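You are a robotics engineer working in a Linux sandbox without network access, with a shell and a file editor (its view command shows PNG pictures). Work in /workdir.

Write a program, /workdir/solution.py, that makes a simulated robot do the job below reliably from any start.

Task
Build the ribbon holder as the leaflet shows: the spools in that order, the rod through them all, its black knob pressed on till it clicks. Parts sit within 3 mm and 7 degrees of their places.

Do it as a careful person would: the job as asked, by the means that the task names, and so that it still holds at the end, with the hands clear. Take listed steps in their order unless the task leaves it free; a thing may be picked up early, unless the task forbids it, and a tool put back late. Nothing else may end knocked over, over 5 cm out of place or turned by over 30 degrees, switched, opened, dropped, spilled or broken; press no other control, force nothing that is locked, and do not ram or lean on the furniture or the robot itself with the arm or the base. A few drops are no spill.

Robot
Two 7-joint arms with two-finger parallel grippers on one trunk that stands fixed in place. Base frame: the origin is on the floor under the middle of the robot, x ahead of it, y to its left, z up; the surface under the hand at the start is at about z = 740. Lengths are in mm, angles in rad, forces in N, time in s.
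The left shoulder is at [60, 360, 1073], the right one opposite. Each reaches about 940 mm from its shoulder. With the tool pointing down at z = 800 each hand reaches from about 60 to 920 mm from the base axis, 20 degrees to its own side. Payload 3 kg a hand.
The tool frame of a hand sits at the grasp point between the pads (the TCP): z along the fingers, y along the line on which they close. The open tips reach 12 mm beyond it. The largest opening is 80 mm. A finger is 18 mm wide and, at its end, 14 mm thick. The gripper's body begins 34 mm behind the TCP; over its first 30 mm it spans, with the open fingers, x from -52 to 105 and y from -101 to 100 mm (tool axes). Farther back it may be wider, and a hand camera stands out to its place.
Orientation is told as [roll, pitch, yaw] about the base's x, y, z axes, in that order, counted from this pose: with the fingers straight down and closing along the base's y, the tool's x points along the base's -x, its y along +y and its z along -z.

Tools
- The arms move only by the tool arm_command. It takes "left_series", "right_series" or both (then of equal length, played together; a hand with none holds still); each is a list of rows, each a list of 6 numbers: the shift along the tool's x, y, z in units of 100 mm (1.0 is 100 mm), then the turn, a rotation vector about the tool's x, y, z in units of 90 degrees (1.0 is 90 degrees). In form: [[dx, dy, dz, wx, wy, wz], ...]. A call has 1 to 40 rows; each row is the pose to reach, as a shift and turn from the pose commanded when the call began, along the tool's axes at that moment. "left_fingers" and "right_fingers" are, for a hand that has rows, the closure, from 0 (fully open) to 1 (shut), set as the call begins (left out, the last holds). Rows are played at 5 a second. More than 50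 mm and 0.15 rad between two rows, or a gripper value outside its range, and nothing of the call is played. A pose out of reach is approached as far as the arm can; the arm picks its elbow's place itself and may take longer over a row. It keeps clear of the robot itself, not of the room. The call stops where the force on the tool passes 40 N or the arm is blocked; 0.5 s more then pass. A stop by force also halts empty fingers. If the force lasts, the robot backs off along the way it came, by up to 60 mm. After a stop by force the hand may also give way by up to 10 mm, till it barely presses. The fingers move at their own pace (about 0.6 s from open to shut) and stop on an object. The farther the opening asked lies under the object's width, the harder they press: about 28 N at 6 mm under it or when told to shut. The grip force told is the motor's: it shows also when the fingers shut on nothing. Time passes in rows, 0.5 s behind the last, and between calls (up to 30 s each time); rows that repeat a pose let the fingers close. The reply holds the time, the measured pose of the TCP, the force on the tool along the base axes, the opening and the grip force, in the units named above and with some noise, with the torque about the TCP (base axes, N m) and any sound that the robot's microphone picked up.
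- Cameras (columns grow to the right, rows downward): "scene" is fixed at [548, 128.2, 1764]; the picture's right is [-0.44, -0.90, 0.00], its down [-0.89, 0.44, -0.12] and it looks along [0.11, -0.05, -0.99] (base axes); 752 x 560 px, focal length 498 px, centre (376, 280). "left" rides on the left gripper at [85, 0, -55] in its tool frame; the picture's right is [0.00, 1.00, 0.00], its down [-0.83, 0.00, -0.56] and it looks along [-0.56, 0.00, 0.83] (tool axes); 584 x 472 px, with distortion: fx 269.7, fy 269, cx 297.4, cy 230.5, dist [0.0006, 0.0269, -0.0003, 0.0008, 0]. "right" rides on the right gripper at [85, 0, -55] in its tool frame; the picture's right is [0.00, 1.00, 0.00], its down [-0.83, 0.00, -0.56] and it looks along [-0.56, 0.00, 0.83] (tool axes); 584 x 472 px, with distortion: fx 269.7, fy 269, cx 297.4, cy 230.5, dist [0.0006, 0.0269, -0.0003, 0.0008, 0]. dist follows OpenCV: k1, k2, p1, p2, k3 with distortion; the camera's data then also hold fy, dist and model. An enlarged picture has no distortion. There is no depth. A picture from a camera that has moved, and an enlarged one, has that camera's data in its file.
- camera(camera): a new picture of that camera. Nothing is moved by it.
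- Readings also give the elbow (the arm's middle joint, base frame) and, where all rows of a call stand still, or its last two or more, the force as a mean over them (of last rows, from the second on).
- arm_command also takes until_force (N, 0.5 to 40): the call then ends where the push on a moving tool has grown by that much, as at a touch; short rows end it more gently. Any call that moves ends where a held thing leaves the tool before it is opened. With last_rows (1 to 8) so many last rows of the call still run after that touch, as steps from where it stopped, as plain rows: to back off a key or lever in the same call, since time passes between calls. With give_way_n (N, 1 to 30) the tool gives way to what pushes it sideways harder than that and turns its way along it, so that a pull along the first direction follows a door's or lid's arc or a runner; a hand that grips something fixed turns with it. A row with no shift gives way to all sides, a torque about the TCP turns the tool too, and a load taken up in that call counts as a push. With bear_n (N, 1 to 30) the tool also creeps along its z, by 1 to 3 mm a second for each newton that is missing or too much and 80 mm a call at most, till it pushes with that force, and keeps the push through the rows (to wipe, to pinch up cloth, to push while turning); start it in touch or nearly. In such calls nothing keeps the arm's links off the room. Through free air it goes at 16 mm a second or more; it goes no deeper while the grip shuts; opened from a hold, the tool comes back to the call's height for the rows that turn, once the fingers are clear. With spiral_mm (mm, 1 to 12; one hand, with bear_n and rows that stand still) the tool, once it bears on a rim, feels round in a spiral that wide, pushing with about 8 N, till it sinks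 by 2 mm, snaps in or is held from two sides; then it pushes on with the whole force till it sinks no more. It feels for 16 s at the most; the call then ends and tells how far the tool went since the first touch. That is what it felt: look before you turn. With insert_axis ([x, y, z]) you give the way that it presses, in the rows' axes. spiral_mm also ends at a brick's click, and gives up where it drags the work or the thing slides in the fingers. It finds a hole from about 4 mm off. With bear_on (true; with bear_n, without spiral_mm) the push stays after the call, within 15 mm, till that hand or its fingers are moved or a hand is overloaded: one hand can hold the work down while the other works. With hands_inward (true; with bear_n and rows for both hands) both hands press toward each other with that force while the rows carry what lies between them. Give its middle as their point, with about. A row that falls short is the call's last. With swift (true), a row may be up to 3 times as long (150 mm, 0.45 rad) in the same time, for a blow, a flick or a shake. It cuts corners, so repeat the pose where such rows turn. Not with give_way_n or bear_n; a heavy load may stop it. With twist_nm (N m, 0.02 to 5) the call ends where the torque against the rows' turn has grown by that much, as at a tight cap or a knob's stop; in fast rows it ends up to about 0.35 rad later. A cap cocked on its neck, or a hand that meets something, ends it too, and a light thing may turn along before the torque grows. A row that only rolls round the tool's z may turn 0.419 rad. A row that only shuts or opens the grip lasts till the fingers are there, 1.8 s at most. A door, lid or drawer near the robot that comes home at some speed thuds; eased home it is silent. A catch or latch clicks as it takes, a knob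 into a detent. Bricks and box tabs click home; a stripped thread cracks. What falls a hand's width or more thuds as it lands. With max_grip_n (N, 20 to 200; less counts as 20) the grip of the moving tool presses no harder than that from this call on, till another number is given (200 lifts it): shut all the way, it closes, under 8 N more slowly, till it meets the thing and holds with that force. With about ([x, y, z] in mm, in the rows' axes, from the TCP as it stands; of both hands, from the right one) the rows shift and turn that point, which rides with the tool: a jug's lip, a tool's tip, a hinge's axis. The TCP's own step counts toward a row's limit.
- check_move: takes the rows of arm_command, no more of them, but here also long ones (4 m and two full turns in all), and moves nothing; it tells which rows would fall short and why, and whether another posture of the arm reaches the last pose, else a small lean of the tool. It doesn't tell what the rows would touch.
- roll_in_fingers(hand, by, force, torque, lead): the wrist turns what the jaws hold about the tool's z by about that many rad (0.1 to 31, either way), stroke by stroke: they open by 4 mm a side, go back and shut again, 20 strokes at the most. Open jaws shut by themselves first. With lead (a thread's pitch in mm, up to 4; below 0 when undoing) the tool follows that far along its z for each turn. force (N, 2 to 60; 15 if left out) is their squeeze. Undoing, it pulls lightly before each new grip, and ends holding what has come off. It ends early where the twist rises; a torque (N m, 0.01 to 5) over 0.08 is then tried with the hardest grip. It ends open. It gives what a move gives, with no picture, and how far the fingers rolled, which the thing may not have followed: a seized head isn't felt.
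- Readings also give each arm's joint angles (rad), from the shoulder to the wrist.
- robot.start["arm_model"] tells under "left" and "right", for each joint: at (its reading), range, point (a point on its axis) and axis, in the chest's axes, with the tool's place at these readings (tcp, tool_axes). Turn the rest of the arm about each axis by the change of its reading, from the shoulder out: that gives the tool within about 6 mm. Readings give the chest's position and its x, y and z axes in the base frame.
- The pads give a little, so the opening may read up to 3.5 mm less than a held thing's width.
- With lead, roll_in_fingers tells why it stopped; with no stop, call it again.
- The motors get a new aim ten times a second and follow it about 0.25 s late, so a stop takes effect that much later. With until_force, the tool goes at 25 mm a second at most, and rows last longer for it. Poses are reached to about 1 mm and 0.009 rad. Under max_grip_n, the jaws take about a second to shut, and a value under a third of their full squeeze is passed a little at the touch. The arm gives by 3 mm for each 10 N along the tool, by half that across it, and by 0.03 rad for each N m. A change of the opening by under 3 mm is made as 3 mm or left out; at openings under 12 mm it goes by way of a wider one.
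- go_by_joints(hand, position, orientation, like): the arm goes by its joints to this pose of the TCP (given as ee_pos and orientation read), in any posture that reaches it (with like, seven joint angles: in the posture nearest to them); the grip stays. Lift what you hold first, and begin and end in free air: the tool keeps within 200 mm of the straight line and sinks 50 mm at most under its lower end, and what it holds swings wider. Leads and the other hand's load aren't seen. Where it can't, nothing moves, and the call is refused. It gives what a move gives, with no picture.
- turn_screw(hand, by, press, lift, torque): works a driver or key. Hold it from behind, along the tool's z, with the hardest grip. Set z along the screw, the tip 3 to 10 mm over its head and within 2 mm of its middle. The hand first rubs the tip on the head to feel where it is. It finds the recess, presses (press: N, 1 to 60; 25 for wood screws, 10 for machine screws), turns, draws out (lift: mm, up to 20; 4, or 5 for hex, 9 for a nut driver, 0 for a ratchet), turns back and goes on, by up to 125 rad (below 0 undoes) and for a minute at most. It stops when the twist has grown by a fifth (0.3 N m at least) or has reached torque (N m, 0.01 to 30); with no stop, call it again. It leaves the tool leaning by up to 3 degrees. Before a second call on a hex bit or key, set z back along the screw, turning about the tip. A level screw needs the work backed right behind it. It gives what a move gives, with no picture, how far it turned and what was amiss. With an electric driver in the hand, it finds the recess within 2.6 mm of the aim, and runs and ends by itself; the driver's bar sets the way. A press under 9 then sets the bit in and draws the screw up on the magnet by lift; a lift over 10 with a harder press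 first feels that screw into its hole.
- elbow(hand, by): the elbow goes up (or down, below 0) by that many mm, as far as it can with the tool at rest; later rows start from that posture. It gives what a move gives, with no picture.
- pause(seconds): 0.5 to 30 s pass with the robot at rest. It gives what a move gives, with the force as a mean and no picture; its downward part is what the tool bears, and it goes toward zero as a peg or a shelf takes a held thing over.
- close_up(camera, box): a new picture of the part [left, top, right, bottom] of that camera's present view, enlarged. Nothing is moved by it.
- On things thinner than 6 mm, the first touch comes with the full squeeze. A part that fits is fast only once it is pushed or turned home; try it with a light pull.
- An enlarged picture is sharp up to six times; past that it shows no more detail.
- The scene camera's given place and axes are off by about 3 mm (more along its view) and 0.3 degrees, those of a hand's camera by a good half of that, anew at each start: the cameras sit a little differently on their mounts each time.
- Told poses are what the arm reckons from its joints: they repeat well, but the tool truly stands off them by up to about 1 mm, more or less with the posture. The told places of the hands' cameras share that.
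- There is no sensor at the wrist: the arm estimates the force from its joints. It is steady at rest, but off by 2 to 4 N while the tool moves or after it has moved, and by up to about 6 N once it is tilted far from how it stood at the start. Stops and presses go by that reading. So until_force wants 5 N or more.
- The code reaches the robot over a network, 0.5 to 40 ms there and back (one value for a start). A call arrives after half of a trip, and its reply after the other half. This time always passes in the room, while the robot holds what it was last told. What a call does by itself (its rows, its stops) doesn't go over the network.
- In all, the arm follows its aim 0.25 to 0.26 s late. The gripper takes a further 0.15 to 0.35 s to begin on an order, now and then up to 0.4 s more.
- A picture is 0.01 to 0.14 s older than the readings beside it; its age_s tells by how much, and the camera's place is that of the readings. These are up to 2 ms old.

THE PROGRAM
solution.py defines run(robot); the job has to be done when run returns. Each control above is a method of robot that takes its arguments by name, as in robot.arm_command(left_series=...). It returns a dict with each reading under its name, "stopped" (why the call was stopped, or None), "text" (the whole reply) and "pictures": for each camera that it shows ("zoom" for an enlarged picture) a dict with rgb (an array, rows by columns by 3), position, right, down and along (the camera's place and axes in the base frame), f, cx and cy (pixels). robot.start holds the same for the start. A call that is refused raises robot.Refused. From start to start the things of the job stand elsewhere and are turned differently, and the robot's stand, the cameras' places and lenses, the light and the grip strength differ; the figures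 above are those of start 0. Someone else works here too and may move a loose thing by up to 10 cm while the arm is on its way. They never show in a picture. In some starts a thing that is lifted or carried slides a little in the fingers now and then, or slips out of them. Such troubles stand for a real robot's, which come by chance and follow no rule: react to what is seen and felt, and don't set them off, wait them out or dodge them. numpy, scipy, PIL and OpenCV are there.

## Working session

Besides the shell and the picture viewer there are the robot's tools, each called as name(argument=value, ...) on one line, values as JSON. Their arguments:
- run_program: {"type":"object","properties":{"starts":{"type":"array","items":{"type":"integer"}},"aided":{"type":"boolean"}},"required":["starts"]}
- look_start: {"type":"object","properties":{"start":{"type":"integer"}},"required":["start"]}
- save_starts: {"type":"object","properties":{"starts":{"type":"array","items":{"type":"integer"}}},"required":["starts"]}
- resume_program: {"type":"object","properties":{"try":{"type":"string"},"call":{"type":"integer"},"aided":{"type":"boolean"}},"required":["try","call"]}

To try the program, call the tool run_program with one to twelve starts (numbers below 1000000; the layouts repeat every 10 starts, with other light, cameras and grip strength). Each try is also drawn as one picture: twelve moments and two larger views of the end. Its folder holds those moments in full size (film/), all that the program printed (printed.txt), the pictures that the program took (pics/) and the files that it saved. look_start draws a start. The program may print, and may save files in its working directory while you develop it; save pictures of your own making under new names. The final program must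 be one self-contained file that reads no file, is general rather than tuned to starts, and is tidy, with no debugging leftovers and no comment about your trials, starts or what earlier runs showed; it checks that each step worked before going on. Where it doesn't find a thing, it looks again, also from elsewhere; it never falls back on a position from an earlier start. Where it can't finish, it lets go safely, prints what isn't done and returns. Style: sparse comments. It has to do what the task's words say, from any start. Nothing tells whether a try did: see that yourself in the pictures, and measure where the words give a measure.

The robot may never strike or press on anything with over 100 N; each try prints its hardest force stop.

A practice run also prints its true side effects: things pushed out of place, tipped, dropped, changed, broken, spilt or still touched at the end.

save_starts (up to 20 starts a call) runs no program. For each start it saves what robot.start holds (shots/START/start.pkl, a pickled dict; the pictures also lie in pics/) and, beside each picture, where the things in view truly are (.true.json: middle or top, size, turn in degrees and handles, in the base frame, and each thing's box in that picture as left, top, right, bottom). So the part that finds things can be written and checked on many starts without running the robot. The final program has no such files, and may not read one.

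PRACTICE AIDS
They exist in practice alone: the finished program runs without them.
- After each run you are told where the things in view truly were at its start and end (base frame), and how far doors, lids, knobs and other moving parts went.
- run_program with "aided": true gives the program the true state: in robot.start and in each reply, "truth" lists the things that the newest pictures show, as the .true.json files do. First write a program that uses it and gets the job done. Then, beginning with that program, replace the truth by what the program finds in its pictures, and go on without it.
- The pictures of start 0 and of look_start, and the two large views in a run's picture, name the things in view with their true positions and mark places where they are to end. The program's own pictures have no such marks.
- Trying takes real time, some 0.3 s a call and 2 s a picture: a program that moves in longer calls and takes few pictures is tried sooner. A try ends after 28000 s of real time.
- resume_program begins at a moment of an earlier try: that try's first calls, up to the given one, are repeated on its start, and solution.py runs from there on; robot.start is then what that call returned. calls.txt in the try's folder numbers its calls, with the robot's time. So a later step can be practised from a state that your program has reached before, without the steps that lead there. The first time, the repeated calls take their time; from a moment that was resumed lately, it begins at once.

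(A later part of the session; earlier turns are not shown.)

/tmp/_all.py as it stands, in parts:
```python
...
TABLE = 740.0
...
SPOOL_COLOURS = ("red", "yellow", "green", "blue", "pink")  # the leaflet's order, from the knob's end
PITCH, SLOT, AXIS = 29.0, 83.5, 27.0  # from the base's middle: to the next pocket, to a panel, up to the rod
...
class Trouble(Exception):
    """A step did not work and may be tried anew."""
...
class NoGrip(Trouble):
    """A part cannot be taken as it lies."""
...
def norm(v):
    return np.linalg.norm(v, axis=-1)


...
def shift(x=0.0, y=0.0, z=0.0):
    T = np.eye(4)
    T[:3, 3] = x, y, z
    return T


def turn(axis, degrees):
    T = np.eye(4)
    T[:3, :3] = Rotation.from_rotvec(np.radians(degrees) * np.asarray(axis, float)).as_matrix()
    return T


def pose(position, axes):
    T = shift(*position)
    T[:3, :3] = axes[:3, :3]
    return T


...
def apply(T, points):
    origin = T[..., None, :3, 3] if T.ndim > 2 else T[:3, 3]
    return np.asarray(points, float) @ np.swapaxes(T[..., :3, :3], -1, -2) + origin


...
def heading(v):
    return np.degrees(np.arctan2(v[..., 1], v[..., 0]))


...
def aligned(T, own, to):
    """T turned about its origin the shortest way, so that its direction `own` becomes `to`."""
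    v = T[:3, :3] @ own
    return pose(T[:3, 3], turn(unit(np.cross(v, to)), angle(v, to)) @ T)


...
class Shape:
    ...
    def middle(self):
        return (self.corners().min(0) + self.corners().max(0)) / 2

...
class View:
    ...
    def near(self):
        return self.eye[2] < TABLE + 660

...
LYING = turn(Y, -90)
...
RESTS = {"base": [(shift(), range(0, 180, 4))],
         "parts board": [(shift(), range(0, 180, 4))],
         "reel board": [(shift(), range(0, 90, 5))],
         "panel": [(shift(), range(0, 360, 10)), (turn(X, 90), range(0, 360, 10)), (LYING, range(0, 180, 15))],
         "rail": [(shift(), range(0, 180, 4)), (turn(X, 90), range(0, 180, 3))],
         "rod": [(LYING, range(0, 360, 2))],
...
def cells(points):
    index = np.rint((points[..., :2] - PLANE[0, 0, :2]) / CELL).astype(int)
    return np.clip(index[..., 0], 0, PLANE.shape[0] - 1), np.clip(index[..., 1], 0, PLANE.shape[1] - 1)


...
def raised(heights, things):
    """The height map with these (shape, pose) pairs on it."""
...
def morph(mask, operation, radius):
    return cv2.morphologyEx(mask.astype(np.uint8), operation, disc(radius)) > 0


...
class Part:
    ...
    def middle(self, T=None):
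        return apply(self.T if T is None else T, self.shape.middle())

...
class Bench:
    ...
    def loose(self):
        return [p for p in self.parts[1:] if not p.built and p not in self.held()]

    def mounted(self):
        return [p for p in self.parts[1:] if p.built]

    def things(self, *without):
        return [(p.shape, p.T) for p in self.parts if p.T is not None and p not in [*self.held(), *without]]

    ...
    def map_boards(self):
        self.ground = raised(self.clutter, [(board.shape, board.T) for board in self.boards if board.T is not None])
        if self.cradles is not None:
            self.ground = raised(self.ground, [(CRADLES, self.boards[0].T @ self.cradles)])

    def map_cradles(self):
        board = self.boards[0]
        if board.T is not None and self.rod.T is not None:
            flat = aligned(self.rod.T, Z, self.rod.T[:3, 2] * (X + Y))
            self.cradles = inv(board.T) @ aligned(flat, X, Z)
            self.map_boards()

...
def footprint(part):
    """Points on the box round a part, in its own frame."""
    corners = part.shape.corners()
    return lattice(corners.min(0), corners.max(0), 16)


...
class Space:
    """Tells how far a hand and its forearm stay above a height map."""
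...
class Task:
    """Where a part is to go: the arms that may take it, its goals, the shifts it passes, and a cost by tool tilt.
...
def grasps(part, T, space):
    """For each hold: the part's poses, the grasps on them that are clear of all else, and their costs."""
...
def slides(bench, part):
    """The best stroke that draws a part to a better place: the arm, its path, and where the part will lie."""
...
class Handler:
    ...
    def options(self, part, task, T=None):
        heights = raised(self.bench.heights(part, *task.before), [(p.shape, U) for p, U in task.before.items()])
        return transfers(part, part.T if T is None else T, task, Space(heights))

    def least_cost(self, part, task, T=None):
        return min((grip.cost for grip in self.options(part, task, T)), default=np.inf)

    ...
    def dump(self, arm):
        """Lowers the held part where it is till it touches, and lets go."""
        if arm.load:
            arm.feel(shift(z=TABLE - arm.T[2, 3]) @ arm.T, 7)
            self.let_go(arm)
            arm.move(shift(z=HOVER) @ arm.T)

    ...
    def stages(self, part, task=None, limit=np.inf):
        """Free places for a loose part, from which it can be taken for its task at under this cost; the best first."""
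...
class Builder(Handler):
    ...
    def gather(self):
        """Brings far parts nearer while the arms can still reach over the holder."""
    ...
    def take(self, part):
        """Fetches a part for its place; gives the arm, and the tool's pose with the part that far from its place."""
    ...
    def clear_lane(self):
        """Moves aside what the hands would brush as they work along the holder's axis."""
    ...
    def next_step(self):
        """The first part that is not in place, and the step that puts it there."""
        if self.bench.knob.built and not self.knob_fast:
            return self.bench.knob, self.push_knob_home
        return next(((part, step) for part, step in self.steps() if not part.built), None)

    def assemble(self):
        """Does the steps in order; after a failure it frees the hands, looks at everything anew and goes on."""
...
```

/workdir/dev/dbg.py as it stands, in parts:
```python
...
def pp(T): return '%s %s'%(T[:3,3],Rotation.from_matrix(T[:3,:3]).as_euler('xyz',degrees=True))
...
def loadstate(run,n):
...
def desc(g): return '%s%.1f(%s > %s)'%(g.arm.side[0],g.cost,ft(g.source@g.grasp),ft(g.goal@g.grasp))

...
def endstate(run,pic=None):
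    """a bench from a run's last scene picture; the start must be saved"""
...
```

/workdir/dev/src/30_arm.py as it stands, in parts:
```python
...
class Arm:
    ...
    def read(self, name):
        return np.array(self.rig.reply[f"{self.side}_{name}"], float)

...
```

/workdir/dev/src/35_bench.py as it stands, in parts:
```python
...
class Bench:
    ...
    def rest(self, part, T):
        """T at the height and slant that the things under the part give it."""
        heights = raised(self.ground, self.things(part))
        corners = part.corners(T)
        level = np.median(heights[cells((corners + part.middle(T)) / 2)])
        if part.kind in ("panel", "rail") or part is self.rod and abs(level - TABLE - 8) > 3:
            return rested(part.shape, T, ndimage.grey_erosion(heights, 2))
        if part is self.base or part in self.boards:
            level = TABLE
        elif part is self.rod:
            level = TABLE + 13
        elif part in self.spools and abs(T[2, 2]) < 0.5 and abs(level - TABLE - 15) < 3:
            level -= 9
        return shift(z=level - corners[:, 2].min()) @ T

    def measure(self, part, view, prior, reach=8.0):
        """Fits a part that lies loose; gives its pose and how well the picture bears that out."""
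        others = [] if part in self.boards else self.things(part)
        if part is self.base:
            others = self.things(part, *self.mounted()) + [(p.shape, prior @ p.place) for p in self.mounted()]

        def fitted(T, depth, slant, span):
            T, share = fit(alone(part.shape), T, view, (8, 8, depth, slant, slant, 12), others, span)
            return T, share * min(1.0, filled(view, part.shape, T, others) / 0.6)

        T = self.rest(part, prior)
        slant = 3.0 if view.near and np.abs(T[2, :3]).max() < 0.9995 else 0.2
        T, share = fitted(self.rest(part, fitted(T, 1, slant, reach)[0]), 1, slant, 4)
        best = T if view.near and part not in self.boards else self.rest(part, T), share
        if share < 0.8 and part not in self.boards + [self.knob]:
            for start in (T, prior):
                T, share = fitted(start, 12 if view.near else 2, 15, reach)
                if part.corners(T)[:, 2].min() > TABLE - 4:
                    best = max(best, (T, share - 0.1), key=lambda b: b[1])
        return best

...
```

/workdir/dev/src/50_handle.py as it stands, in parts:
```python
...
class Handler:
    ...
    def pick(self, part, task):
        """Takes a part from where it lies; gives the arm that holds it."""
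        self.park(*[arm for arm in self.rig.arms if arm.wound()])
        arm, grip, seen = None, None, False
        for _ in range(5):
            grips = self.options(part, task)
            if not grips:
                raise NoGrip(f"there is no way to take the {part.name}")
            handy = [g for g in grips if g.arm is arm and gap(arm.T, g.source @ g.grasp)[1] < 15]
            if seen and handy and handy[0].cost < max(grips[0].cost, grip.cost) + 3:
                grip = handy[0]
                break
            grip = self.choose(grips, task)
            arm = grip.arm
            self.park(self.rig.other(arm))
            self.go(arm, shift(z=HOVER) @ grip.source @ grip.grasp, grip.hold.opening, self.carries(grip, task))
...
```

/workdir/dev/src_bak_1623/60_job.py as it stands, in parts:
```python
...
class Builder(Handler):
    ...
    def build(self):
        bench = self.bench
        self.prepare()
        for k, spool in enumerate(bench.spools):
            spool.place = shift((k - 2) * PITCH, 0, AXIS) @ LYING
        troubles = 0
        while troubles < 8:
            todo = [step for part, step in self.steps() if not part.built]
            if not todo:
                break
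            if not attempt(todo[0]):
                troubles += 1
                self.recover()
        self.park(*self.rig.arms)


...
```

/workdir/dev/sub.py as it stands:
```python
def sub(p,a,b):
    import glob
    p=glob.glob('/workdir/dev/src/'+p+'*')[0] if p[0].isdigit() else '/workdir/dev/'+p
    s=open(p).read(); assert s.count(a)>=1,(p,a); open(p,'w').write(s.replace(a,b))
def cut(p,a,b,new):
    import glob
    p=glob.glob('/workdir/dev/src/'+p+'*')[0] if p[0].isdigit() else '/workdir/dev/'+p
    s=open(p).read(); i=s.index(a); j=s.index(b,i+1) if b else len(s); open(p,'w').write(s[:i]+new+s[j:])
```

```bash
cd /workdir; nproc; free -g | head -2; ls shots | tr '\n' ' '; cp -r dev/src dev/src_bak_054; cp solution.py dev/final_054.py; sed -n '/^def aligned/,/^def /p;/^def rested/,/^def /p;/^def underside/,/^def /p;/^def attempt/,/^def /p;/^class Trouble/,/^def /p' dev/src/*.py | head -120; sed -n 1,22p dev/src/25_search.py; cat dev/hooks.py
```

```text
2
               total        used        free      shared  buff/cache   available
Mem:               3           0           3           0           0           3
0 1 10 101 102 103 104 105 106 107 108 109 11 110 111 112 113 114 115 116 117 118 119 12 120 13 14 15 16 17 18 19 2 277 282 285 3 4 5 6 7 8 9 class Trouble(Exception):
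    """A step did not work and may be tried anew."""


class OutOfReach(Trouble):
    """An arm fell short without touching anything."""


class NoGrip(Trouble):
    """A part cannot be taken as it lies."""


def attempt(action, *arguments):
def attempt(action, *arguments):
    try:
        action(*arguments)
    except Exception as why:
        print(f"{type(why).__name__}: {why}")
        return False
    return True


# ---------------------------------------------------------------- poses

def norm(v):
def aligned(T, own, to):
    """T turned about its origin the shortest way, so that its direction `own` becomes `to`."""
    v = T[:3, :3] @ own
    return pose(T[:3, 3], turn(unit(np.cross(v, to)), angle(v, to)) @ T)


# ---------------------------------------------------------------- shapes

class Shape:
    """Boxes and drums (about z), with the edges that a camera sees on them."""

    def __init__(self, *colours):
        self.colours = colours
        self.boxes, self.drums, self.rims, self.sides = [], [], [], []
        self.points, self.tangents = np.zeros((0, 3)), np.zeros((0, 3))

    def line(self, a, b):
        a, b = np.array(a, float), np.array(b, float)
        n = max(2, int(norm(b - a) / 3))
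        t = (np.arange(n)[:, None] + 1) / (n + 1)
        self.points = np.vstack([self.points, a + t * (b - a)])
        self.tangents = np.vstack([self.tangents, np.tile(unit(b - a), (n, 1))])
        return self

    def frame(self, x, half_x, half_y, z):
        c = [(x + i * half_x, j * half_y, z) for i, j in ((1, 1), (-1, 1), (-1, -1), (1, -1))]
        for k in range(4):
            self.line(c[k - 1], c[k])
        return self

    def solid(self, lo, hi):
        self.boxes.append((np.array(lo, float), np.array(hi, float)))
        return self

    def box(self, x, half_x, half_y, half_z):
        self.solid((x - half_x, -half_y, -half_z), (x + half_x, half_y, half_z))
        half_x, half_y, half_z = half_x - BEVEL, half_y - BEVEL, half_z - BEVEL
        for i in (-1, 1):
            self.frame(x, half_x, half_y, i * half_z)
            for j in (-1, 1):
                self.line((x + i * half_x, j * half_y, -half_z), (x + i * half_x, j * half_y, half_z))
        return self

    def mortise(self, x, half_x, half_y, z, chamfer):
        self.frame(x, half_x + chamfer, half_y + chamfer, z)
        return self.frame(x, half_x, half_y, z - np.sign(z) * chamfer)

    def ring(self, x, radius, z):
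        a = np.linspace(0, 2 * np.pi, int(3 * radius) + 6, endpoint=False)
        out = np.stack([np.cos(a), np.sin(a), 0 * a], -1)
        self.points = np.vstack([self.points, out * radius + (x, 0, z)])
        self.tangents = np.vstack([self.tangents, np.cross(Z, out)])
        return self

    def drum(self, radius, z0, z1, round0=0.0, round1=0.0):
        self.drums.append((radius, z0 + round0 * (round0 > 1), z1 - round1 * (round1 > 1)))
        self.sides.append((radius, z0 + round0, z1 - round1))
        for z, fillet, way in ((z0, round0, -1), (z1, round1, 1)):
            if fillet:
                self.rims.append((radius - fillet, z - way * fillet, fillet, way))
            for a in np.radians((25, 55, 90) if fillet > 1 else ()):
                ends = sorted(((z0 + z1) / 2, z - way * fillet * (1 - np.sin(a))))
                self.drums.append((radius - fillet * (1 - np.cos(a)), *ends))
        return self

    def hulls(self):
        """The corners of each convex piece."""
        a = np.linspace(0, 2 * np.pi, 16, endpoint=False)
        out = [np.array([(x, y, z) for x in (lo[0], hi[0]) for y in (lo[1], hi[1]) for z in (lo[2], hi[2])])
               for lo, hi in self.boxes]
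        return out + [np.vstack([np.stack([r * np.cos(a), r * np.sin(a), 0 * a + z], -1) for z in ends])
                      for r, *ends in self.drums]

    def corners(self):
        return np.vstack(self.hulls())

    def middle(self):
        return (self.corners().min(0) + self.corners().max(0)) / 2

    def hit(self, eye, rays):
        """How far each unit ray runs before it meets the shape."""
        best = np.full(len(rays), np.inf)
        rays = np.where(np.abs(rays) < 1e-9, 1e-9, rays)
        spans = []
        for lo, hi in self.boxes:
            a, b = (lo - eye) / rays, (hi - eye) / rays
            spans.append((np.minimum(a, b).max(1), np.maximum(a, b).min(1)))
        for radius, z0, z1 in self.drums:
            flat = np.sum(rays[:, :2] ** 2, 1)
            middle = -np.sum(rays[:, :2] * eye[..., :2], 1) / flat
            square = middle ** 2 - (np.sum(eye[..., :2] ** 2, -1) - radius ** 2) / flat
            half = np.where(square > 0, np.sqrt(np.abs(square)), -1)
            a, b = (z0 - eye[..., 2]) / rays[:, 2], (z1 - eye[..., 2]) / rays[:, 2]
            spans.append((np.maximum(middle - half, np.minimum(a, b)), np.minimum(middle + half, np.maximum(a, b))))
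        for enter, leave in spans:


# ---------------------------------------------------------------- the table from above

CELL = 2.0
PLANE = np.stack(np.meshgrid(np.arange(400, 1240, CELL), np.arange(-880, 800, CELL), [TABLE + 10], indexing="ij"),
                 -1)[:, :, 0]
LYING = turn(Y, -90)
# how a part can rest, and the headings to try for that
RESTS = {"base": [(shift(), range(0, 180, 4))],
         "parts board": [(shift(), range(0, 180, 4))],
         "reel board": [(shift(), range(0, 90, 5))],
         "panel": [(shift(), range(0, 360, 10)), (turn(X, 90), range(0, 360, 10)), (LYING, range(0, 180, 15))],
         "rail": [(shift(), range(0, 180, 4)), (turn(X, 90), range(0, 180, 3))],
         "rod": [(LYING, range(0, 360, 2))],
         "knob": [(shift(), [0]), (LYING, range(0, 360, 30))],
         **{colour: [(LYING, range(0, 180, 12)), (shift(), [0])] for colour in SPOOL_COLOURS}}


def cells(points):
    index = np.rint((points[..., :2] - PLANE[0, 0, :2]) / CELL).astype(int)
    return np.clip(index[..., 0], 0, PLANE.shape[0] - 1), np.clip(index[..., 1], 0, PLANE.shape[1] - 1)


# ================= dev hooks
import pickle as _pk, time as _tm, traceback as _tb, io as _io
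np.set_printoptions(precision=1, suppress=True, linewidth=200)
_L = open('log.txt', 'w', buffering=1); _S = {'n': 0, 'k': 0, 'depth': 0, 'b': None, 't0': _tm.time()}
def _log(*a): print('%3d' % _S['n'], ' ' * _S['depth'], *a, file=_L)
def _pp(T): return '%s y%.1f t%.1f' % (T[:3, 3], wrap(heading(T[:3, 1]) - 90), tilt_of(T))
def _d(a, b):
    return '%s %s' % (a[:3, 3] - b[:3, 3], np.degrees(rotvec(a @ inv(b))))
_call = Rig.call
LIMIT = 2700
def _c(self, name, **a):
    if _tm.time() - _S['t0'] > LIMIT: raise KeyboardInterrupt
    r = _call(self, name, **a); _S['n'] += 1
    if r.get('stopped'): 'as was asked' in r['stopped'] or _log('STOP', r['stopped'][:90])
    for l in r['text'].split('\n'):
        if 'heard' in l: _log('SOUND', l)
    if name == 'go_by_joints': _log('SWING')
    return r
Rig.call = _c
def _r(self, path):
    try: reply = self.rig.robot.check_move(**{f"{self.side}_series": self.rows(path)}); _S['n'] += 1
    except self.rig.robot.Refused as e: _log('check refused', str(e)[:80]); return False
    ok = not any("fall short" in key for key in reply)
    if not ok: _log('noreach', self.side, len(path), (reply['text'] + '(').split('(')[1][:40])
    return ok
Arm.reaches = _r
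_fit = fit
def fit(pieces, prior, view, spread, others=(), *a, **k):
    T, share = _fit(pieces, prior, view, spread, others, *a, **k)
    _S['last'] = (pieces, T, share, view, others, prior); _S['fits'] = _S.get('fits', [])[-15:] + [_S['last']]
    return T, share
def _shot(tag):
    pieces, T, share, view, others, prior = _S['last']
    if _S.get('view') is not view:
        _S['view'] = view; _S['im'] = (255 * (view.rgb[..., ::-1] / 255) ** .7).astype(np.uint8).copy()
    im = _S['im']
    for j, (shape, m) in enumerate(pieces):
        P, N, o = shape.contour(apply(inv(T @ m), view.eye)); P = apply(T @ m, P)
        if len(P):
            k = view.sees(P, list(others) + [(s, T @ mm) for i, (s, mm) in enumerate(pieces) if i != j])
            for uv, oo in zip(view.project(P[k]), o[k]):
                cv2.circle(im, (int(uv[0] * 16), int(uv[1] * 16)), 16, (255, 0, 255) if oo else (255, 255, 0), -1, cv2.LINE_AA, 4)
    cv2.imwrite('f%03d.jpg' % _S['n'], im)
    _log(tag, '%.2f' % share, T[:3, 3], 'moved', _d(T, prior))
def _best(tag, T):
    fs = [f for f in _S['fits'] if f[3] is _S['last'][3] and f[0][0][0] is _S['last'][0][0][0]]
    k = min(range(len(fs)), key=lambda k: gap(fs[k][1], T)[0] + gap(fs[k][1], T)[1])
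    _S['last'] = fs[k][:5] + (fs[0][5],); _shot(tag + ('#%d' % k if k else ''))
def _wrap(cls, name, before=None, after=None):
    f = getattr(cls, name)
    def g(self, *a, **k):
        if before: before(self, *a, **k)
        _S['depth'] += bool(before)
        try: r = f(self, *a, **k)
        except Trouble as e:
            if not getattr(e, 'told', 0): _log('TROUBLE in', name, e); e.told = 1
            raise
        finally: _S['depth'] -= bool(before)
        if after: after(self, r, *a, **k)
        return r
    setattr(cls, name, g)
def _nm(a): return ' '.join(getattr(x, 'name', None) or getattr(x, 'side', '') for x in a)
def _state(self, tag):
    b = self.bench
    st = dict(parts=[(p.T, p.built, p.place) for p in b.boards + b.parts], top=b.top, clutter=b.clutter, ground=b.ground, site=self.site, cradles=b.cradles, seen=b.seen,
              arms=[(a.mount, a.white) for a in self.rig.arms], scene=(self.rig.scene_T, self.rig.scene_white),
              start={k: v for k, v in _S['start'].items() if k != 'truth'})
    import gzip
    if not any(a.load for a in self.rig.arms):
        with gzip.open('st%03d.pkl' % _S['n'], 'wb', compresslevel=1) as f: _pk.dump(st, f)
for _n in ('lay_base', 'lower', 'thread_rod', 'press_knob', 'push_knob_home', 'clear_hands'):
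    if hasattr(Builder, _n):
        _wrap(Builder, _n, lambda s, *a, _n=_n, **k: (_log('==', _n, _nm(a), 'wall %d' % (_tm.time() - _S['t0'])), _state(s, _n)))
for _n in ('drag', 'bring_out', 'search', 'put_away', 'dump', 'shove_aside'):
    _wrap(Handler, _n, lambda s, *a, _n=_n, **k: _log(_n, _nm(a)))
_wrap(Builder, 'gather', lambda s: _log('gather'))
_wrap(Arm, 'touch', None, lambda s, r, *a: a[2] and _log('touch', s.side, '%.1f' % r))
_wrap(Handler, 'pick', None, lambda s, arm, p, t: _log('picked', p.name, arm.side, 'c%.1f' % arm.load.cost, _pp(arm.load.source @ arm.load.grasp), '->', _pp(arm.load.goal @ arm.load.grasp), 'w%.1f' % arm.opening))
def _ex(s, r, p, view):
    _S['last'] = (alone(p.shape), r[0], r[1], view, s.things(p), p.T); _shot('look ' + p.kind)
_wrap(Bench, 'examine', None, _ex)
_wrap(Arm, 'bear', None, lambda s, r, path, *a, **k: k or _log('stroke', _pp(path[0]), _pp(path[-1]), 'end', _d(s.T, path[-1])))
_wrap(Rig, 'squeeze', None, lambda s, r, f: _log('squeeze', f, s.left.T[:3, 3], s.right.T[:3, 3], s.left.read('wrist_force'), s.right.read('wrist_force')))
def attempt(action, *arguments):
    try: action(*arguments)
    except Trouble as why:
        if not getattr(why, 'told', 0): _log('TROUBLE', why)
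        return False
    except Exception:
        _log('CRASH', _tb.format_exc()[-600:]); print('CRASH'); return False
    return True
_wrap(Handler, 'see_grip', None, lambda s, r, arm, v: _best('grip', arm.T @ inv(arm.load.grasp)))
_wrap(Builder, 'see_base', None, lambda s, r, *a, **k: (_best('base', s.bench.base.T) if r else _log('HIDDEN'), _S['pts'] < 130 and _log('points', _S['pts'])))
_wrap(Builder, 'seated', None, lambda s, r, p, *a: _shot('check %s %s' % (p.kind, r)))
_wrap(Bench, 'find', None, lambda s, r, p, *a, **k: _log('find', p.name, r and p.T[:3, 3], r and p.T[:3, 2 if p.shape.drums else 0]))
_wrap(Arm, 'feel', None, lambda s, r, T, *a: _log('feel', s.side, 'hit' if r['stopped'] else 'free', 'short', s.T[:3, 3] - T[:3, 3], 'F', np.array(r[s.side + '_wrist_force'])))
_wrap(Arm, 'worm', lambda s, *a: _S.update(w=s.T), lambda s, r, *a: _log('worm', _d(s.T, _S['w']), 'F', s.read('wrist_force')))
_wrap(Builder, 'prepare', None, lambda s, r: _log('mounts', [_d(a.mount, MOUNT) for a in s.rig.arms]))
_wrap(Builder, 'holder_follows', None, lambda s, r, *a: _log('follows', r))
_wrap(Arm, 'raise_elbow', lambda s: s.read('elbow')[2] < s.shoulder[2] + 290 and _log('elbow', s.side))
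RESUME = None
_run = run
def run(robot):
    _S['start'] = dict(robot.start)
    if RESUME:
        import gzip, base64
        st = _pk.loads(gzip.decompress(base64.b64decode(RESUME[0]))); _S['start'] = st['start']; _S['n'] = RESUME[1]
        init = Rig.__init__
        def ini(self, robot):
            class R: start = st['start']
            init(self, R); self.robot = robot; self.reply.update(robot.start)
        Rig.__init__ = ini
        def prep(self):
            b = self.bench
            for p, (T, built, place) in zip(b.boards + b.parts, st['parts']): p.T, p.built, p.place = T, built, place
            b.top, b.clutter, b.ground, self.site = st['top'], st['clutter'], st['ground'], st['site']
            b.cradles, b.seen = st.get('cradles'), st.get('seen', st['top'].copy())
            for a, (m, w) in zip(self.rig.arms, st['arms']): a.mount, a.white = m, w
            self.rig.scene_T, self.rig.scene_white = st['scene']
            self.knob_fast = b.knob.built
            b.base.built = b.base.built or RESUME[1] > 30 and self.site is not None and gap(self.site, b.base.T)[0] < 8
        Builder.prepare = prep
    try: _run(robot)
    except KeyboardInterrupt: print('DEV STOP')
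    except Exception:
        _log(_tb.format_exc()[-500:]); print(_tb.format_exc()[-200:])
    _log('END wall %d' % (_tm.time() - _S['t0']))
_P = open('postures.txt', 'w', buffering=1)
def _rec(self, r, name, **a):
    if name in ('arm_command', 'go_by_joints'):
        for arm in self.arms:
            if arm.side + '_series' in a or a.get('hand') == arm.side:
                print(_S['n'], arm.outward, *np.round(np.r_[arm.T[:3].ravel(), arm.joints, arm.read('elbow')], 4).tolist(), file=_P)
_wrap(Rig, 'call', None, _rec)
_eo = edges_of
def edges_of(view, pieces, T, span, others):
    r = _eo(view, pieces, T, span, others)
    if span == 1.0: _S['pts'] = len(r[0])
    return r
_wrap(Handler, 'restage', lambda s, p, st: st and _log('restage', p.name, len(st)))
```

```bash
cd /workdir; python3 - <<'E'
exec(open('dev/sub.py').read())
sub('35','''        heights = raised(self.ground, self.things(part))
        corners = part.corners(T)
        level = np.median(heights[cells((corners + part.middle(T)) / 2)])
''','''        if part in self.boards:
            return shift(*T[:2, 3], TABLE - part.shape.corners()[:, 2].min()) @ turn(Z, heading(T[:3, 0]))
        heights = raised(self.ground, self.things(part))
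        corners = part.corners(T)
        level = np.median(heights[cells((corners + part.middle(T)) / 2)])
''')
sub('35','''        if part is self.base or part in self.boards:
            level = TABLE''','''        if part is self.base:
            level = TABLE''')
E
cat > dev/symsim.py <<'E'
"""planning-only simulation: python3 dev/symsim.py first last [slip] [-v]"""
exec(open('/workdir/dev/dbg.py').read())
import traceback
cv2.setNumThreads(1)
STATES=[]
for d in sorted(glob.glob('/workdir/runs/04[5-9]_*')):
    fs=sorted(glob.glob(d+'/st*.pkl'))
    if fs: STATES.append((os.path.basename(d).replace('start','').lstrip('0'),int(os.path.basename(fs[0])[2:-4])))
V='-v' in sys.argv
def say(B,*a):
    B.story.append(' '.join(map(str,a)))
    if V: print('   ',*a,flush=True)
def xy(p,T=None):
    T=p.T if T is None else T
    return '(%d,%d,%d %d)'%(*p.middle(T),heading(T[:3,2 if p.shape.drums else 0]))
def top(B,path):
    b=B.bench; h=b.heights()
    im=cv2.applyColorMap(np.clip((h-TABLE)*5,0,255).astype(np.uint8),cv2.COLORMAP_TURBO); im[~b.top]=0
    im=im[::-1,::-1][130:380,200:760]; cv2.imwrite(path,cv2.resize(im,None,fx=1.5,fy=1.5))
class Sim(Builder):
    def park(self,*a): pass
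    def clear_hands(self):
        for a in self.rig.arms: a.load=None
    def audit(self): pass
    def search(self,p): raise Trouble('lost')
    def fits(self,part,T,strict):
        b=self.bench; P=apply(T,footprint(part))
        if not morph(b.top,cv2.MORPH_ERODE,20)[cells(P)].all(): return None
        h=b.heights(part)[cells(P)]
        if h.max()>TABLE+(9 if strict else 16): return None
        if (strict or part.kind not in('panel','rail') ) and np.ptp(h)>1: return None
        if part is b.base and h.max()>TABLE: return None
        return b.rest(part,T)
    def displace(self,part,near,lo,hi,strict):
        r=self.rng
        for k in range(300):
            a=r.uniform(0,360); c=near()
            rest=part.T
            if not strict and part.kind in('knob',*SPOOL_COLOURS): rest=RESTS[part.kind][r.integers(2)][0]
            elif not strict and part.kind=='panel': rest=RESTS['panel'][int(r.random()<.12)][0]
            elif not strict and part.kind=='rod': rest=LYING
            T=shift(*(c+turn(Z,a)[:3,0]*r.uniform(lo,hi*(1+k/100)))[:2],part.middle()[2])@turn(Z,r.uniform(-25,25) if strict or part.kind=='base' else r.uniform(0,360))@pose(np.zeros(3),rest)@shift(*-part.shape.middle())
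            T=self.fits(part,T,strict)
            if T is not None: part.T=T; return True
    def pick(self,part,task):
        self.picks+=1
        grips=self.options(part,task)
        if grips and self.picks==self.someone and part is not self.bench.rod:
            m=part.middle(); self.displace(part,lambda:m,60,95,True); say(self,'SOMEONE',part.name,xy(part))
            grips=self.options(part,task)
        if not grips: raise NoGrip(f'no way to take the {part.name}')
        g=grips[0]
        say(self,'pick',part.name,xy(part),desc(g))
        if self.slips<3 and self.rng.random()<self.slip:
            self.slips+=1; a,c=part.middle(),part.middle(g.goal)
            self.displace(part,lambda:a+(c-a)*self.rng.uniform(0,1),0,45,False); say(self,'SLIP',part.name,xy(part))
            raise Trouble('slipped')
        g.arm.load=g
        return g.arm
    def set_down(self,arm):
        g=arm.load; g.part.T=g.goal; arm.load=None
        if g.part is self.bench.knob and 0.1<abs(g.goal[2,2])<.9: g.part.T=self.bench.rest(g.part,aligned(g.goal,Z,g.goal[:3,2]*(X+Y)))
        say(self,'  set',xy(g.part))
    def drag(self,part,*a):
        self.picks+=1
        arm,path,result=slides(self.bench,part,*a); say(self,'drag',part.name,xy(part),xy(part,result)); part.T=result
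    def mount(self,part):
        arm,aim=self.take(part); arm.load=None; part.built=True; part.T=self.bench.base.T@part.place; say(self,'  BUILT')
    def lower(self,part,*a):
        if not self.bench.mounted(): self.gather()
        self.mount(part)
    def thread_rod(self): self.clear_lane(); self.mount(self.bench.rod)
    def press_knob(self): self.mount(self.bench.knob); self.knob_fast=True
def attempt(action,*a):
    try: action(*a)
    except Trouble as why:
        say(CUR,'TROUBLE',why); return False
    except Exception:
        print(traceback.format_exc()); return False
    return True
def make(seed,slip):
    global CUR
    run,n=STATES[seed%len(STATES)]
    _,b,rig=loadstate(run,n)
    for a in rig.arms: a.T=a.home.copy()
    for bo in b.boards: bo.T=b.rest(bo,bo.T)
    b.cradles=None; b.map_boards()
    for p in b.parts:
        if p.T is not None: p.T=b.rest(p,p.T)
    b.map_cradles()
    CUR=B=Sim(rig,b); B.rng=np.random.default_rng(seed); B.story=[]; B.picks=B.slips=0; B.slip=slip
    B.someone=B.rng.integers(1,8)
    return B,run
if __name__=='__main__':
    slip=float(sys.argv[3]) if len(sys.argv)>3 and sys.argv[3]!='-v' else .1
    for seed in range(int(sys.argv[1]),int(sys.argv[2])+1):
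        t=time.time(); B,run=make(seed,slip)
        if any(p.T is None for p in B.bench.parts): print(seed,run,'skip'); continue
        B.assemble(); left=B.next_step()
        tr=[s for s in B.story if s.startswith('TROUBLE') and 'slipped' not in s]
        print(seed,run,'FAIL '+left[0].name if left else 'ok','picks',B.picks,'slips',B.slips,'drags',sum(s.startswith('drag') for s in B.story),'troubles',len(tr),set(tr) or '','%ds'%(time.time()-t),flush=True)
        os.makedirs('/tmp/sym',exist_ok=True); open(f'/tmp/sym/{seed}.txt','w').write('\n'.join(B.story))
        if left or tr: top(B,f'/tmp/sym/{seed}.png'); pickle.dump([(p.T,p.built,p.place) for p in B.bench.parts]+[B.site],open(f'/tmp/sym/{seed}.pkl','wb'))
E
grep -n "def T\|self.T\b" dev/src/30_arm.py | head; OMP_NUM_THREADS=1 OPENBLAS_NUM_THREADS=1 timeout 500 python3 dev/symsim.py 0 0 0.1 -v
```

```text
28:    def T(self):
49:        T, q = self.T, self.joints[6]
114:        local = inv(self.T) @ np.array(path)
134:        path, last = [], self.T
147:            turned = np.cumsum([gap(a, b)[1] for a, b in zip([self.T] + path, path[:count])])
150:            if not reply["stopped"] and 3 < gap(self.T, end)[0] < 25:
154:            if gap(self.T, end)[0] > 8 or gap(self.T, end)[1] > 5:
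161:            distance, turned = gap(self.T, T)
168:        way = unit((T - self.T)[:3, 3])
169:        reply = self.command(self.steps([T], max(pace, gap(self.T, T)[0] / 39)), until_force=force)Traceback (most recent call last):
  File "/workdir/dev/symsim.py", line 97, in <module>
    t=time.time(); B,run=make(seed,slip)
                         ~~~~^^^^^^^^^^^
  File "/workdir/dev/symsim.py", line 85, in make
    for a in rig.arms: a.T=a.home.copy()
                       ^^^
AttributeError: property 'T' of 'Arm' object has no setter
```

```bash
cd /workdir; sed -n 1,112p dev/src/30_arm.py
```

```text
# ---------------------------------------------------------------- the robot

UPPER_ARM, FOREARM, ELBOW_SET, WRIST_SET, HAND = 316.0, 384.0, 82.5, 88.0, 207.0


def spin(axis, radians):
    return Rotation.from_rotvec(np.multiply.outer(radians, axis)).as_matrix()


class Arm:
    def __init__(self, rig, side):
        self.rig, self.side = rig, side
        self.outward = 1 if side == "left" else -1
        model = rig.reply["arm_model"][side]
        self.signs = np.where(np.arange(7) % 2, 1, -self.outward)
        self.limits = np.sort(np.array(model["range"]) * self.signs[:, None], 1)
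        self.shoulder = np.array(rig.reply["chest position"]) + model["point"][0]
        self.home = shift(390, 430 * self.outward, 1000) @ tool()
        self.mount, self.white = MOUNT, None
        self.load = None

    def read(self, name):
        return np.array(self.rig.reply[f"{self.side}_{name}"], float)

    @property
    def T(self):
        return pose(self.read("ee_pos"), Rotation.from_euler("xyz", self.read("orientation")).as_matrix() @ DOWN)

    @property
    def joints(self):
        return self.read("joint angles") * self.signs

    @property
    def opening(self):
        return float(self.read("gripper_width"))

    def wound(self):
        """Whether the shoulder has gone over into the posture in which it soon meets its stops."""
        return self.joints[1] < 0 and abs(self.joints[0]) > 1.8

    def raise_elbow(self):
        if self.read("elbow")[2] < self.shoulder[2] + 290:
            self.rig.call("elbow", hand=self.side, by=300)

    def blockers(self):
        """The hand and the links, as far as they hide things from cameras."""
        T, q = self.T, self.joints[6]
        wrist = apply(T, (WRIST_SET * np.cos(q), -WRIST_SET * np.sin(q), -HAND))
        out = [(hand_shape(self.opening), T)]
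        for a, b in ((self.shoulder, self.read("elbow")), (self.read("elbow"), wrist)):
            link = Shape()
            link.drums.append((75, -60, norm(b - a) + 50))
            out.append((link, aligned(shift(*a), Z, b - a)))
        return out

    def forearm(self, poses, joints=None):
        """For each tool pose: points from the wrist along the forearm, in the postures that the arm may pick."""
        x, y, z, p = (poses[:, :3, k] for k in range(4))
        back = p - HAND * z
        inward = (self.shoulder - back) * (X + Y)
        q7 = np.arctan2(-np.sum(inward * y, -1), np.sum(inward * x, -1))
        if joints is not None:
            q7 = np.where(joints[:, 5] > 0.6, joints[:, 6], q7)
        wrists = [back + WRIST_SET * (x * np.cos(q) - y * np.sin(q)) for q in (q7[:, None] + k for k in (-0.7, 0, 0.7))]
        return np.stack([w + unit(self.shoulder - w) * d for w in wrists for d in range(0, 250, 40)], -2)

    def stretch(self, poses):
        """By how much each tool pose lies beyond the arm's easy reach."""
        z = poses[..., :3, 2]
        wrist = poses[..., :3, 3] - HAND * z - self.shoulder
        return np.maximum(np.hypot(np.sum(wrist * z, -1), norm(np.cross(wrist, z)) - WRIST_SET) - 685, 0)

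    def postures(self, poses):
        """For each tool pose: the most comfortable joint angles and their cost (inf: out of reach)."""
        lo, hi = self.limits.T.copy()
        lo[5] = 0.0
        q7 = np.arange(lo[6] + 0.12, hi[6] - 0.1, 0.035)
        x, y, z, p = (poses[:, :3, k] for k in range(4))
        x6 = x[:, None] * np.cos(q7)[:, None] - y[:, None] * np.sin(q7)[:, None]
        y6 = np.cross(z[:, None], x6)
        d = (p - HAND * z - self.shoulder)[:, None] + WRIST_SET * x6
        a, b = np.hypot(UPPER_ARM, ELBOW_SET), np.hypot(FOREARM, ELBOW_SET)
        q4 = np.arctan(ELBOW_SET / UPPER_ARM) + np.arctan(ELBOW_SET / FOREARM) + np.arccos(
            np.clip((norm(d) ** 2 - a * a - b * b) / (2 * a * b), -1, 1))
        ex = ELBOW_SET * (np.cos(q4) - 1) - UPPER_ARM * np.sin(q4)
        sin5 = -np.sum(d * y6, -1) / ex
        i, j = np.nonzero((norm(d) < a + b - 4) & (np.abs(sin5) < 1))
        cost, joints = np.full(len(poses), np.inf), np.zeros((len(poses), 7))
        if not len(i):
            return cost, joints
        q5 = np.arcsin(sin5[i, j])
        q5, i, j = np.r_[q5, np.sign(q5) * np.pi - q5], np.r_[i, i], np.r_[j, j]
        d, x6, y6, z, q4, ex = d[i, j], x6[i, j], y6[i, j], z[i], q4[i, j], ex[i, j]
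        ez = ELBOW_SET * np.sin(q4) + UPPER_ARM * np.cos(q4) + FOREARM
        q6 = (np.arctan2(ex * np.cos(q5), ez) - np.arctan2(np.sum(d * x6, -1), np.sum(d * z, -1))) % (2 * np.pi)
        R = np.stack([x6, y6, z], -1) @ spin(Y, -q6) @ spin(Z, -q5) @ spin(Y, -q4)
        way = np.sign(-R[:, 2, 0] + 1e-9)
        q = np.stack([np.arctan2(way * R[:, 1, 2], way * R[:, 0, 2]), way * np.arccos(np.clip(R[:, 2, 2], -1, 1)),
                      np.arctan2(way * R[:, 2, 1], -way * R[:, 2, 0]), q4, q5, q6, q7[j]], -1)
        level = unit(np.cross(Z, d))
        swing = -self.outward * np.degrees(np.arctan2(np.sum(R[:, :, 1] * np.cross(unit(d), level), -1),
                                                      np.sum(R[:, :, 1] * level, -1)))
        room = np.minimum(q - lo, hi - q)
        each = (np.sum((np.maximum(0.5 - room, 0) / 0.25) ** 2, -1) + ((swing - 5) / 35) ** 2
                + (np.maximum(norm(d) - 680, 0) / 22) ** 2 + (q5 / 2.5) ** 2)
        each[(room.min(-1) < 0.1) | (swing < -50) | (swing > 65)] = np.inf
        order = np.argsort(-each)
        cost[i[order]], joints[i[order]] = each[order], q[order]
        return cost, joints
```

```bash
cd /workdir; sed -i "s/    for a in rig.arms: a.T=a.home.copy()/    for a in rig.arms: rig.reply[a.side+'_ee_pos']=a.home[:3,3].tolist()/" dev/symsim.py; export OMP_NUM_THREADS=1 OPENBLAS_NUM_THREADS=1; timeout 500 python3 dev/symsim.py 0 0 0.1 -v
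```

```text
    pick base (731,63,751 51) l0.6(731,62,765 y-38 t4 > 689,69,765 y-160 t4)
      set (690,70,751 -70)
    pick knob (894,100,750 162) l5.3(891,101,756 y164 t32 > 610,-8,756 y-120 t31)
    SLIP knob (905,70,751 -116)
    TROUBLE slipped
    drag knob (905,70,751 -116) (785,70,751 -139)
    pick knob (785,70,751 -139) l2.1(784,69,756 y-139 t5 > 747,172,756 y59 t5)
      set (746,170,751 59)
    pick second panel (724,-123,754 2) r0.1(738,-123,761 y2 t0 > 631,-600,753 y-90 t0)
      set (632,-586,746 -90)
    SOMEONE second panel (609,-514,746 -113)
    pick second panel (609,-514,746 -113) r3.5(601,-531,756 y-113 t44 > 665,138,813 y110 t-46)
      BUILT
    pick first panel (599,255,746 88) l3.5(599,255,756 y-91 t31 > 616,-25,756 y90 t31)
      set (616,-26,746 -90)
    pick first panel (616,-26,746 -90) r4.2(616,-43,756 y-90 t40 > 722,-18,813 y110 t-50)
      BUILT
    pick red spool (793,246,771 -90) l1.6(793,245,776 y-90 t17 > 670,122,783 y-70 t18)
      BUILT
    pick yellow spool (704,329,771 -89) l1.6(704,328,776 y-89 t10 > 680,96,783 y-70 t10)
      BUILT
    pick green spool (793,356,771 -89) l2.5(793,355,776 y-89 t10 > 690,69,783 y-70 t10)
      BUILT
    pick blue spool (704,274,771 -90) l3.5(704,275,776 y89 t14 > 699,43,783 y110 t13)
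      BUILT
    pick pink spool (793,301,771 -90) l3.4(793,303,776 y89 t18 > 709,17,783 y110 t17)
      BUILT
    pick rod (748,-267,763 0) r3.8(649,-268,772 y0 t-21 > 723,-25,786 y110 t-22)
      BUILT
    pick knob (746,170,751 59) l3.8(749,176,756 y59 t33 > 653,171,783 y110 t33)
      BUILT
    pick top rail (720,-197,754 0) r1.0(722,-197,764 y0 t19 > 690,68,844 y-70 t19)
      BUILT
0 45_210 ok picks 16 slips 1 drags 1 troubles 0  62s
```

```bash
cd /workdir; export OMP_NUM_THREADS=1 OPENBLAS_NUM_THREADS=1; (nohup python3 dev/symsim.py 1 40 0.2 > /tmp/sa.txt 2>&1 &); sleep 1; cat > /tmp/t3.py <<'E'
exec(open('dev/dbg.py').read())
B,b,rig=endstate('54_285')
p,q=b.panels
q.built=True; q.place=shift(-SLOT,0,45)@LYING; q.T=b.base.T@q.place
task=B.task(p,b.base.T)
t=time.time(); print('cost',B.least_cost(p,task), len(B.stages(p,task)),time.time()-t)
for o in b.loose():
    if o is p: continue
    d=norm(apply(o.T,footprint(o))[:,None,:2]-apply(p.T,footprint(p))[:,:2]).min()
    if d<100:
        T=o.T; o.T=None
        n=sum(len(g[1]) for g in grasps(p,p.T,Space(b.heights(p))))
        try: s=pp(slides(b,p)[2])
        except Trouble as e: s=str(e)
        print(o.name,'%.0f'%d,'without:',B.least_cost(p,task),n,s)
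        o.T=T
        st=B.stages(o); print('   stages',len(st),min((B.least_cost(o,Task(rig.arms,[T])) for c,T in st[:8]),default=None))
        try: print('   slide',pp(slides(b,o)[2]))
        except Trouble as e: print('   ',e)
B,b,rig=endstate('54_282')
p=b.panels[1]; task=B.task(p,b.base.T)
st=B.stages(p,task); print('282 cost',B.least_cost(p,task),len(st),[(round(c,1),pp(T),B.least_cost(p,Task(rig.arms,[T]))) for c,T in st[:3]])
E
python3 /tmp/t3.py
```

```text
cost inf 30 3.7851972579956055
knob 35 without: inf 0 [ 749.58 -157.15  746.  ] [  0.     0.   -12.24]
   stages 30 2.7033005805600987
   slide [ 671.73 -163.39  751.  ] [-176.72  -89.99 -133.76]
top rail 13 without: 11.975622261770763 367 [ 797.68 -147.59  746.  ] [ -0.     0.   -34.74]
   stages 5 3.278849145806295
   slide [797.28 -89.95 746.  ] [ -0.     0.   150.27]
282 cost inf 24 [(np.float64(4.0), '[ 720. -356.  754.] [ 0.  0. 60.]', np.float64(1.0531563665672412)), (np.float64(4.3), '[ 720. -356.  754.] [ 0.  0. 90.]', np.float64(0.8767276389371499)), (np.float64(4.4), '[ 720. -356.  754.] [  0.   0. 120.]', np.float64(1.0054789374435888))]
```

```bash
cd /workdir; export OMP_NUM_THREADS=1 OPENBLAS_NUM_THREADS=1; (nohup python3 dev/symsim.py 41 80 0.2 > /tmp/sb.txt 2>&1 &); sleep 570; cat /tmp/sa.txt /tmp/sb.txt
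```

```text
1 45_211 ok picks 18 slips 3 drags 1 troubles 0  60s
2 45_212 ok picks 16 slips 2 drags 0 troubles 0  79s
3 45_213 ok picks 15 slips 2 drags 0 troubles 0  13s
4 45_214 ok picks 15 slips 1 drags 0 troubles 0  37s
5 45_215 ok picks 18 slips 3 drags 0 troubles 0  44s
6 45_216 ok picks 16 slips 3 drags 0 troubles 0  9s
7 45_217 ok picks 17 slips 0 drags 2 troubles 0  41s
8 45_218 ok picks 21 slips 3 drags 1 troubles 0  66s
9 45_219 ok picks 20 slips 3 drags 1 troubles 0  66s
10 46_220 ok picks 16 slips 2 drags 0 troubles 0  21s
11 46_221 ok picks 17 slips 2 drags 1 troubles 0  65s
12 46_222 ok picks 17 slips 3 drags 0 troubles 0  40s
13 46_223 ok picks 20 slips 3 drags 1 troubles 0  28s
14 46_224 ok picks 17 slips 3 drags 0 troubles 0  46s
41 48_251 ok picks 16 slips 3 drags 1 troubles 0  50s
42 48_252 FAIL rod picks 35 slips 2 drags 0 troubles 11 {'TROUBLE the rod cannot be taken'} 26s
43 48_253 ok picks 15 slips 2 drags 1 troubles 0  24s
44 48_254 ok picks 14 slips 2 drags 0 troubles 0  33s
45 48_255 ok picks 16 slips 1 drags 0 troubles 0  41s
46 49_256 ok picks 15 slips 3 drags 0 troubles 0  9s
47 49_257 ok picks 16 slips 3 drags 1 troubles 0  29s
48 49_258 ok picks 19 slips 3 drags 0 troubles 0  60s
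49 49_259 ok picks 17 slips 3 drags 1 troubles 0  66s
50 49_260 ok picks 17 slips 2 drags 0 troubles 0  46s
51 49_261 ok picks 17 slips 2 drags 2 troubles 0  63s
52 49_262 ok picks 14 slips 1 drags 0 troubles 0  53s
53 49_263 ok picks 19 slips 3 drags 2 troubles 0  29s
```

```bash
cd /workdir; head -32 /tmp/sym/42.txt; tail -5 /tmp/sym/42.txt
```

```text
SOMEONE base (772,-140,751 -115)
pick base (772,-140,751 -115) r0.2(772,-140,766 y-25 t0 > 689,-70,765 y20 t0)
  set (690,-70,751 -70)
pick pink spool (796,152,771 -89) l1.4(796,153,776 y-89 t-9 > 775,4,770 y0 t-9)
  set (776,4,765 0)
pick second panel (868,-282,754 13) r2.0(879,-279,764 y13 t-20 > 693,-323,764 y-180 t-20)
  set (706,-324,754 180)
pick second panel (706,-324,754 180) r7.0(680,-324,764 y-180 t40 > 722,-158,821 y110 t-50)
  BUILT
pick first panel (613,-178,746 -93) r3.6(612,-196,756 y-93 t43 > 665,-1,813 y110 t-46)
  BUILT
pick red spool (796,97,771 -89) l2.7(796,98,776 y90 t17 > 670,-17,783 y-70 t18)
  BUILT
pick yellow spool (706,180,771 -89) l1.5(706,179,776 y-89 t10 > 680,-43,783 y-70 t10)
  BUILT
pick green spool (796,207,771 -89) l4.4(796,206,776 y-89 t10 > 690,-70,783 y-70 t10)
SLIP green spool (809,172,766 0)
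TROUBLE slipped
pick green spool (809,172,766 0) l2.3(809,176,771 y-76 t-36 > 616,-204,768 y-180 t53)
  set (622,-204,765 180)
pick green spool (622,-204,765 180) r2.1(622,-204,770 y0 t9 > 690,-70,783 y-70 t9)
  BUILT
pick blue spool (706,124,771 -89) r4.0(705,124,781 y90 t5 > 701,-96,788 y110 t5)
  BUILT
pick pink spool (776,4,765 0) r2.9(774,4,770 y-180 t17 > 709,-122,783 y110 t17)
  BUILT
pick rod (760,-457,764 3) r6.5(663,-461,773 y3 t-22 > 725,-162,787 y110 t-22)
SLIP rod (722,-351,764 7)
TROUBLE slipped
TROUBLE the rod cannot be taken
TROUBLE the rod cannot be taken
TROUBLE the rod cannot be taken
TROUBLE the rod cannot be taken
TROUBLE the rod cannot be taken
TROUBLE the rod cannot be taken
TROUBLE the rod cannot be taken
TROUBLE the rod cannot be taken
```

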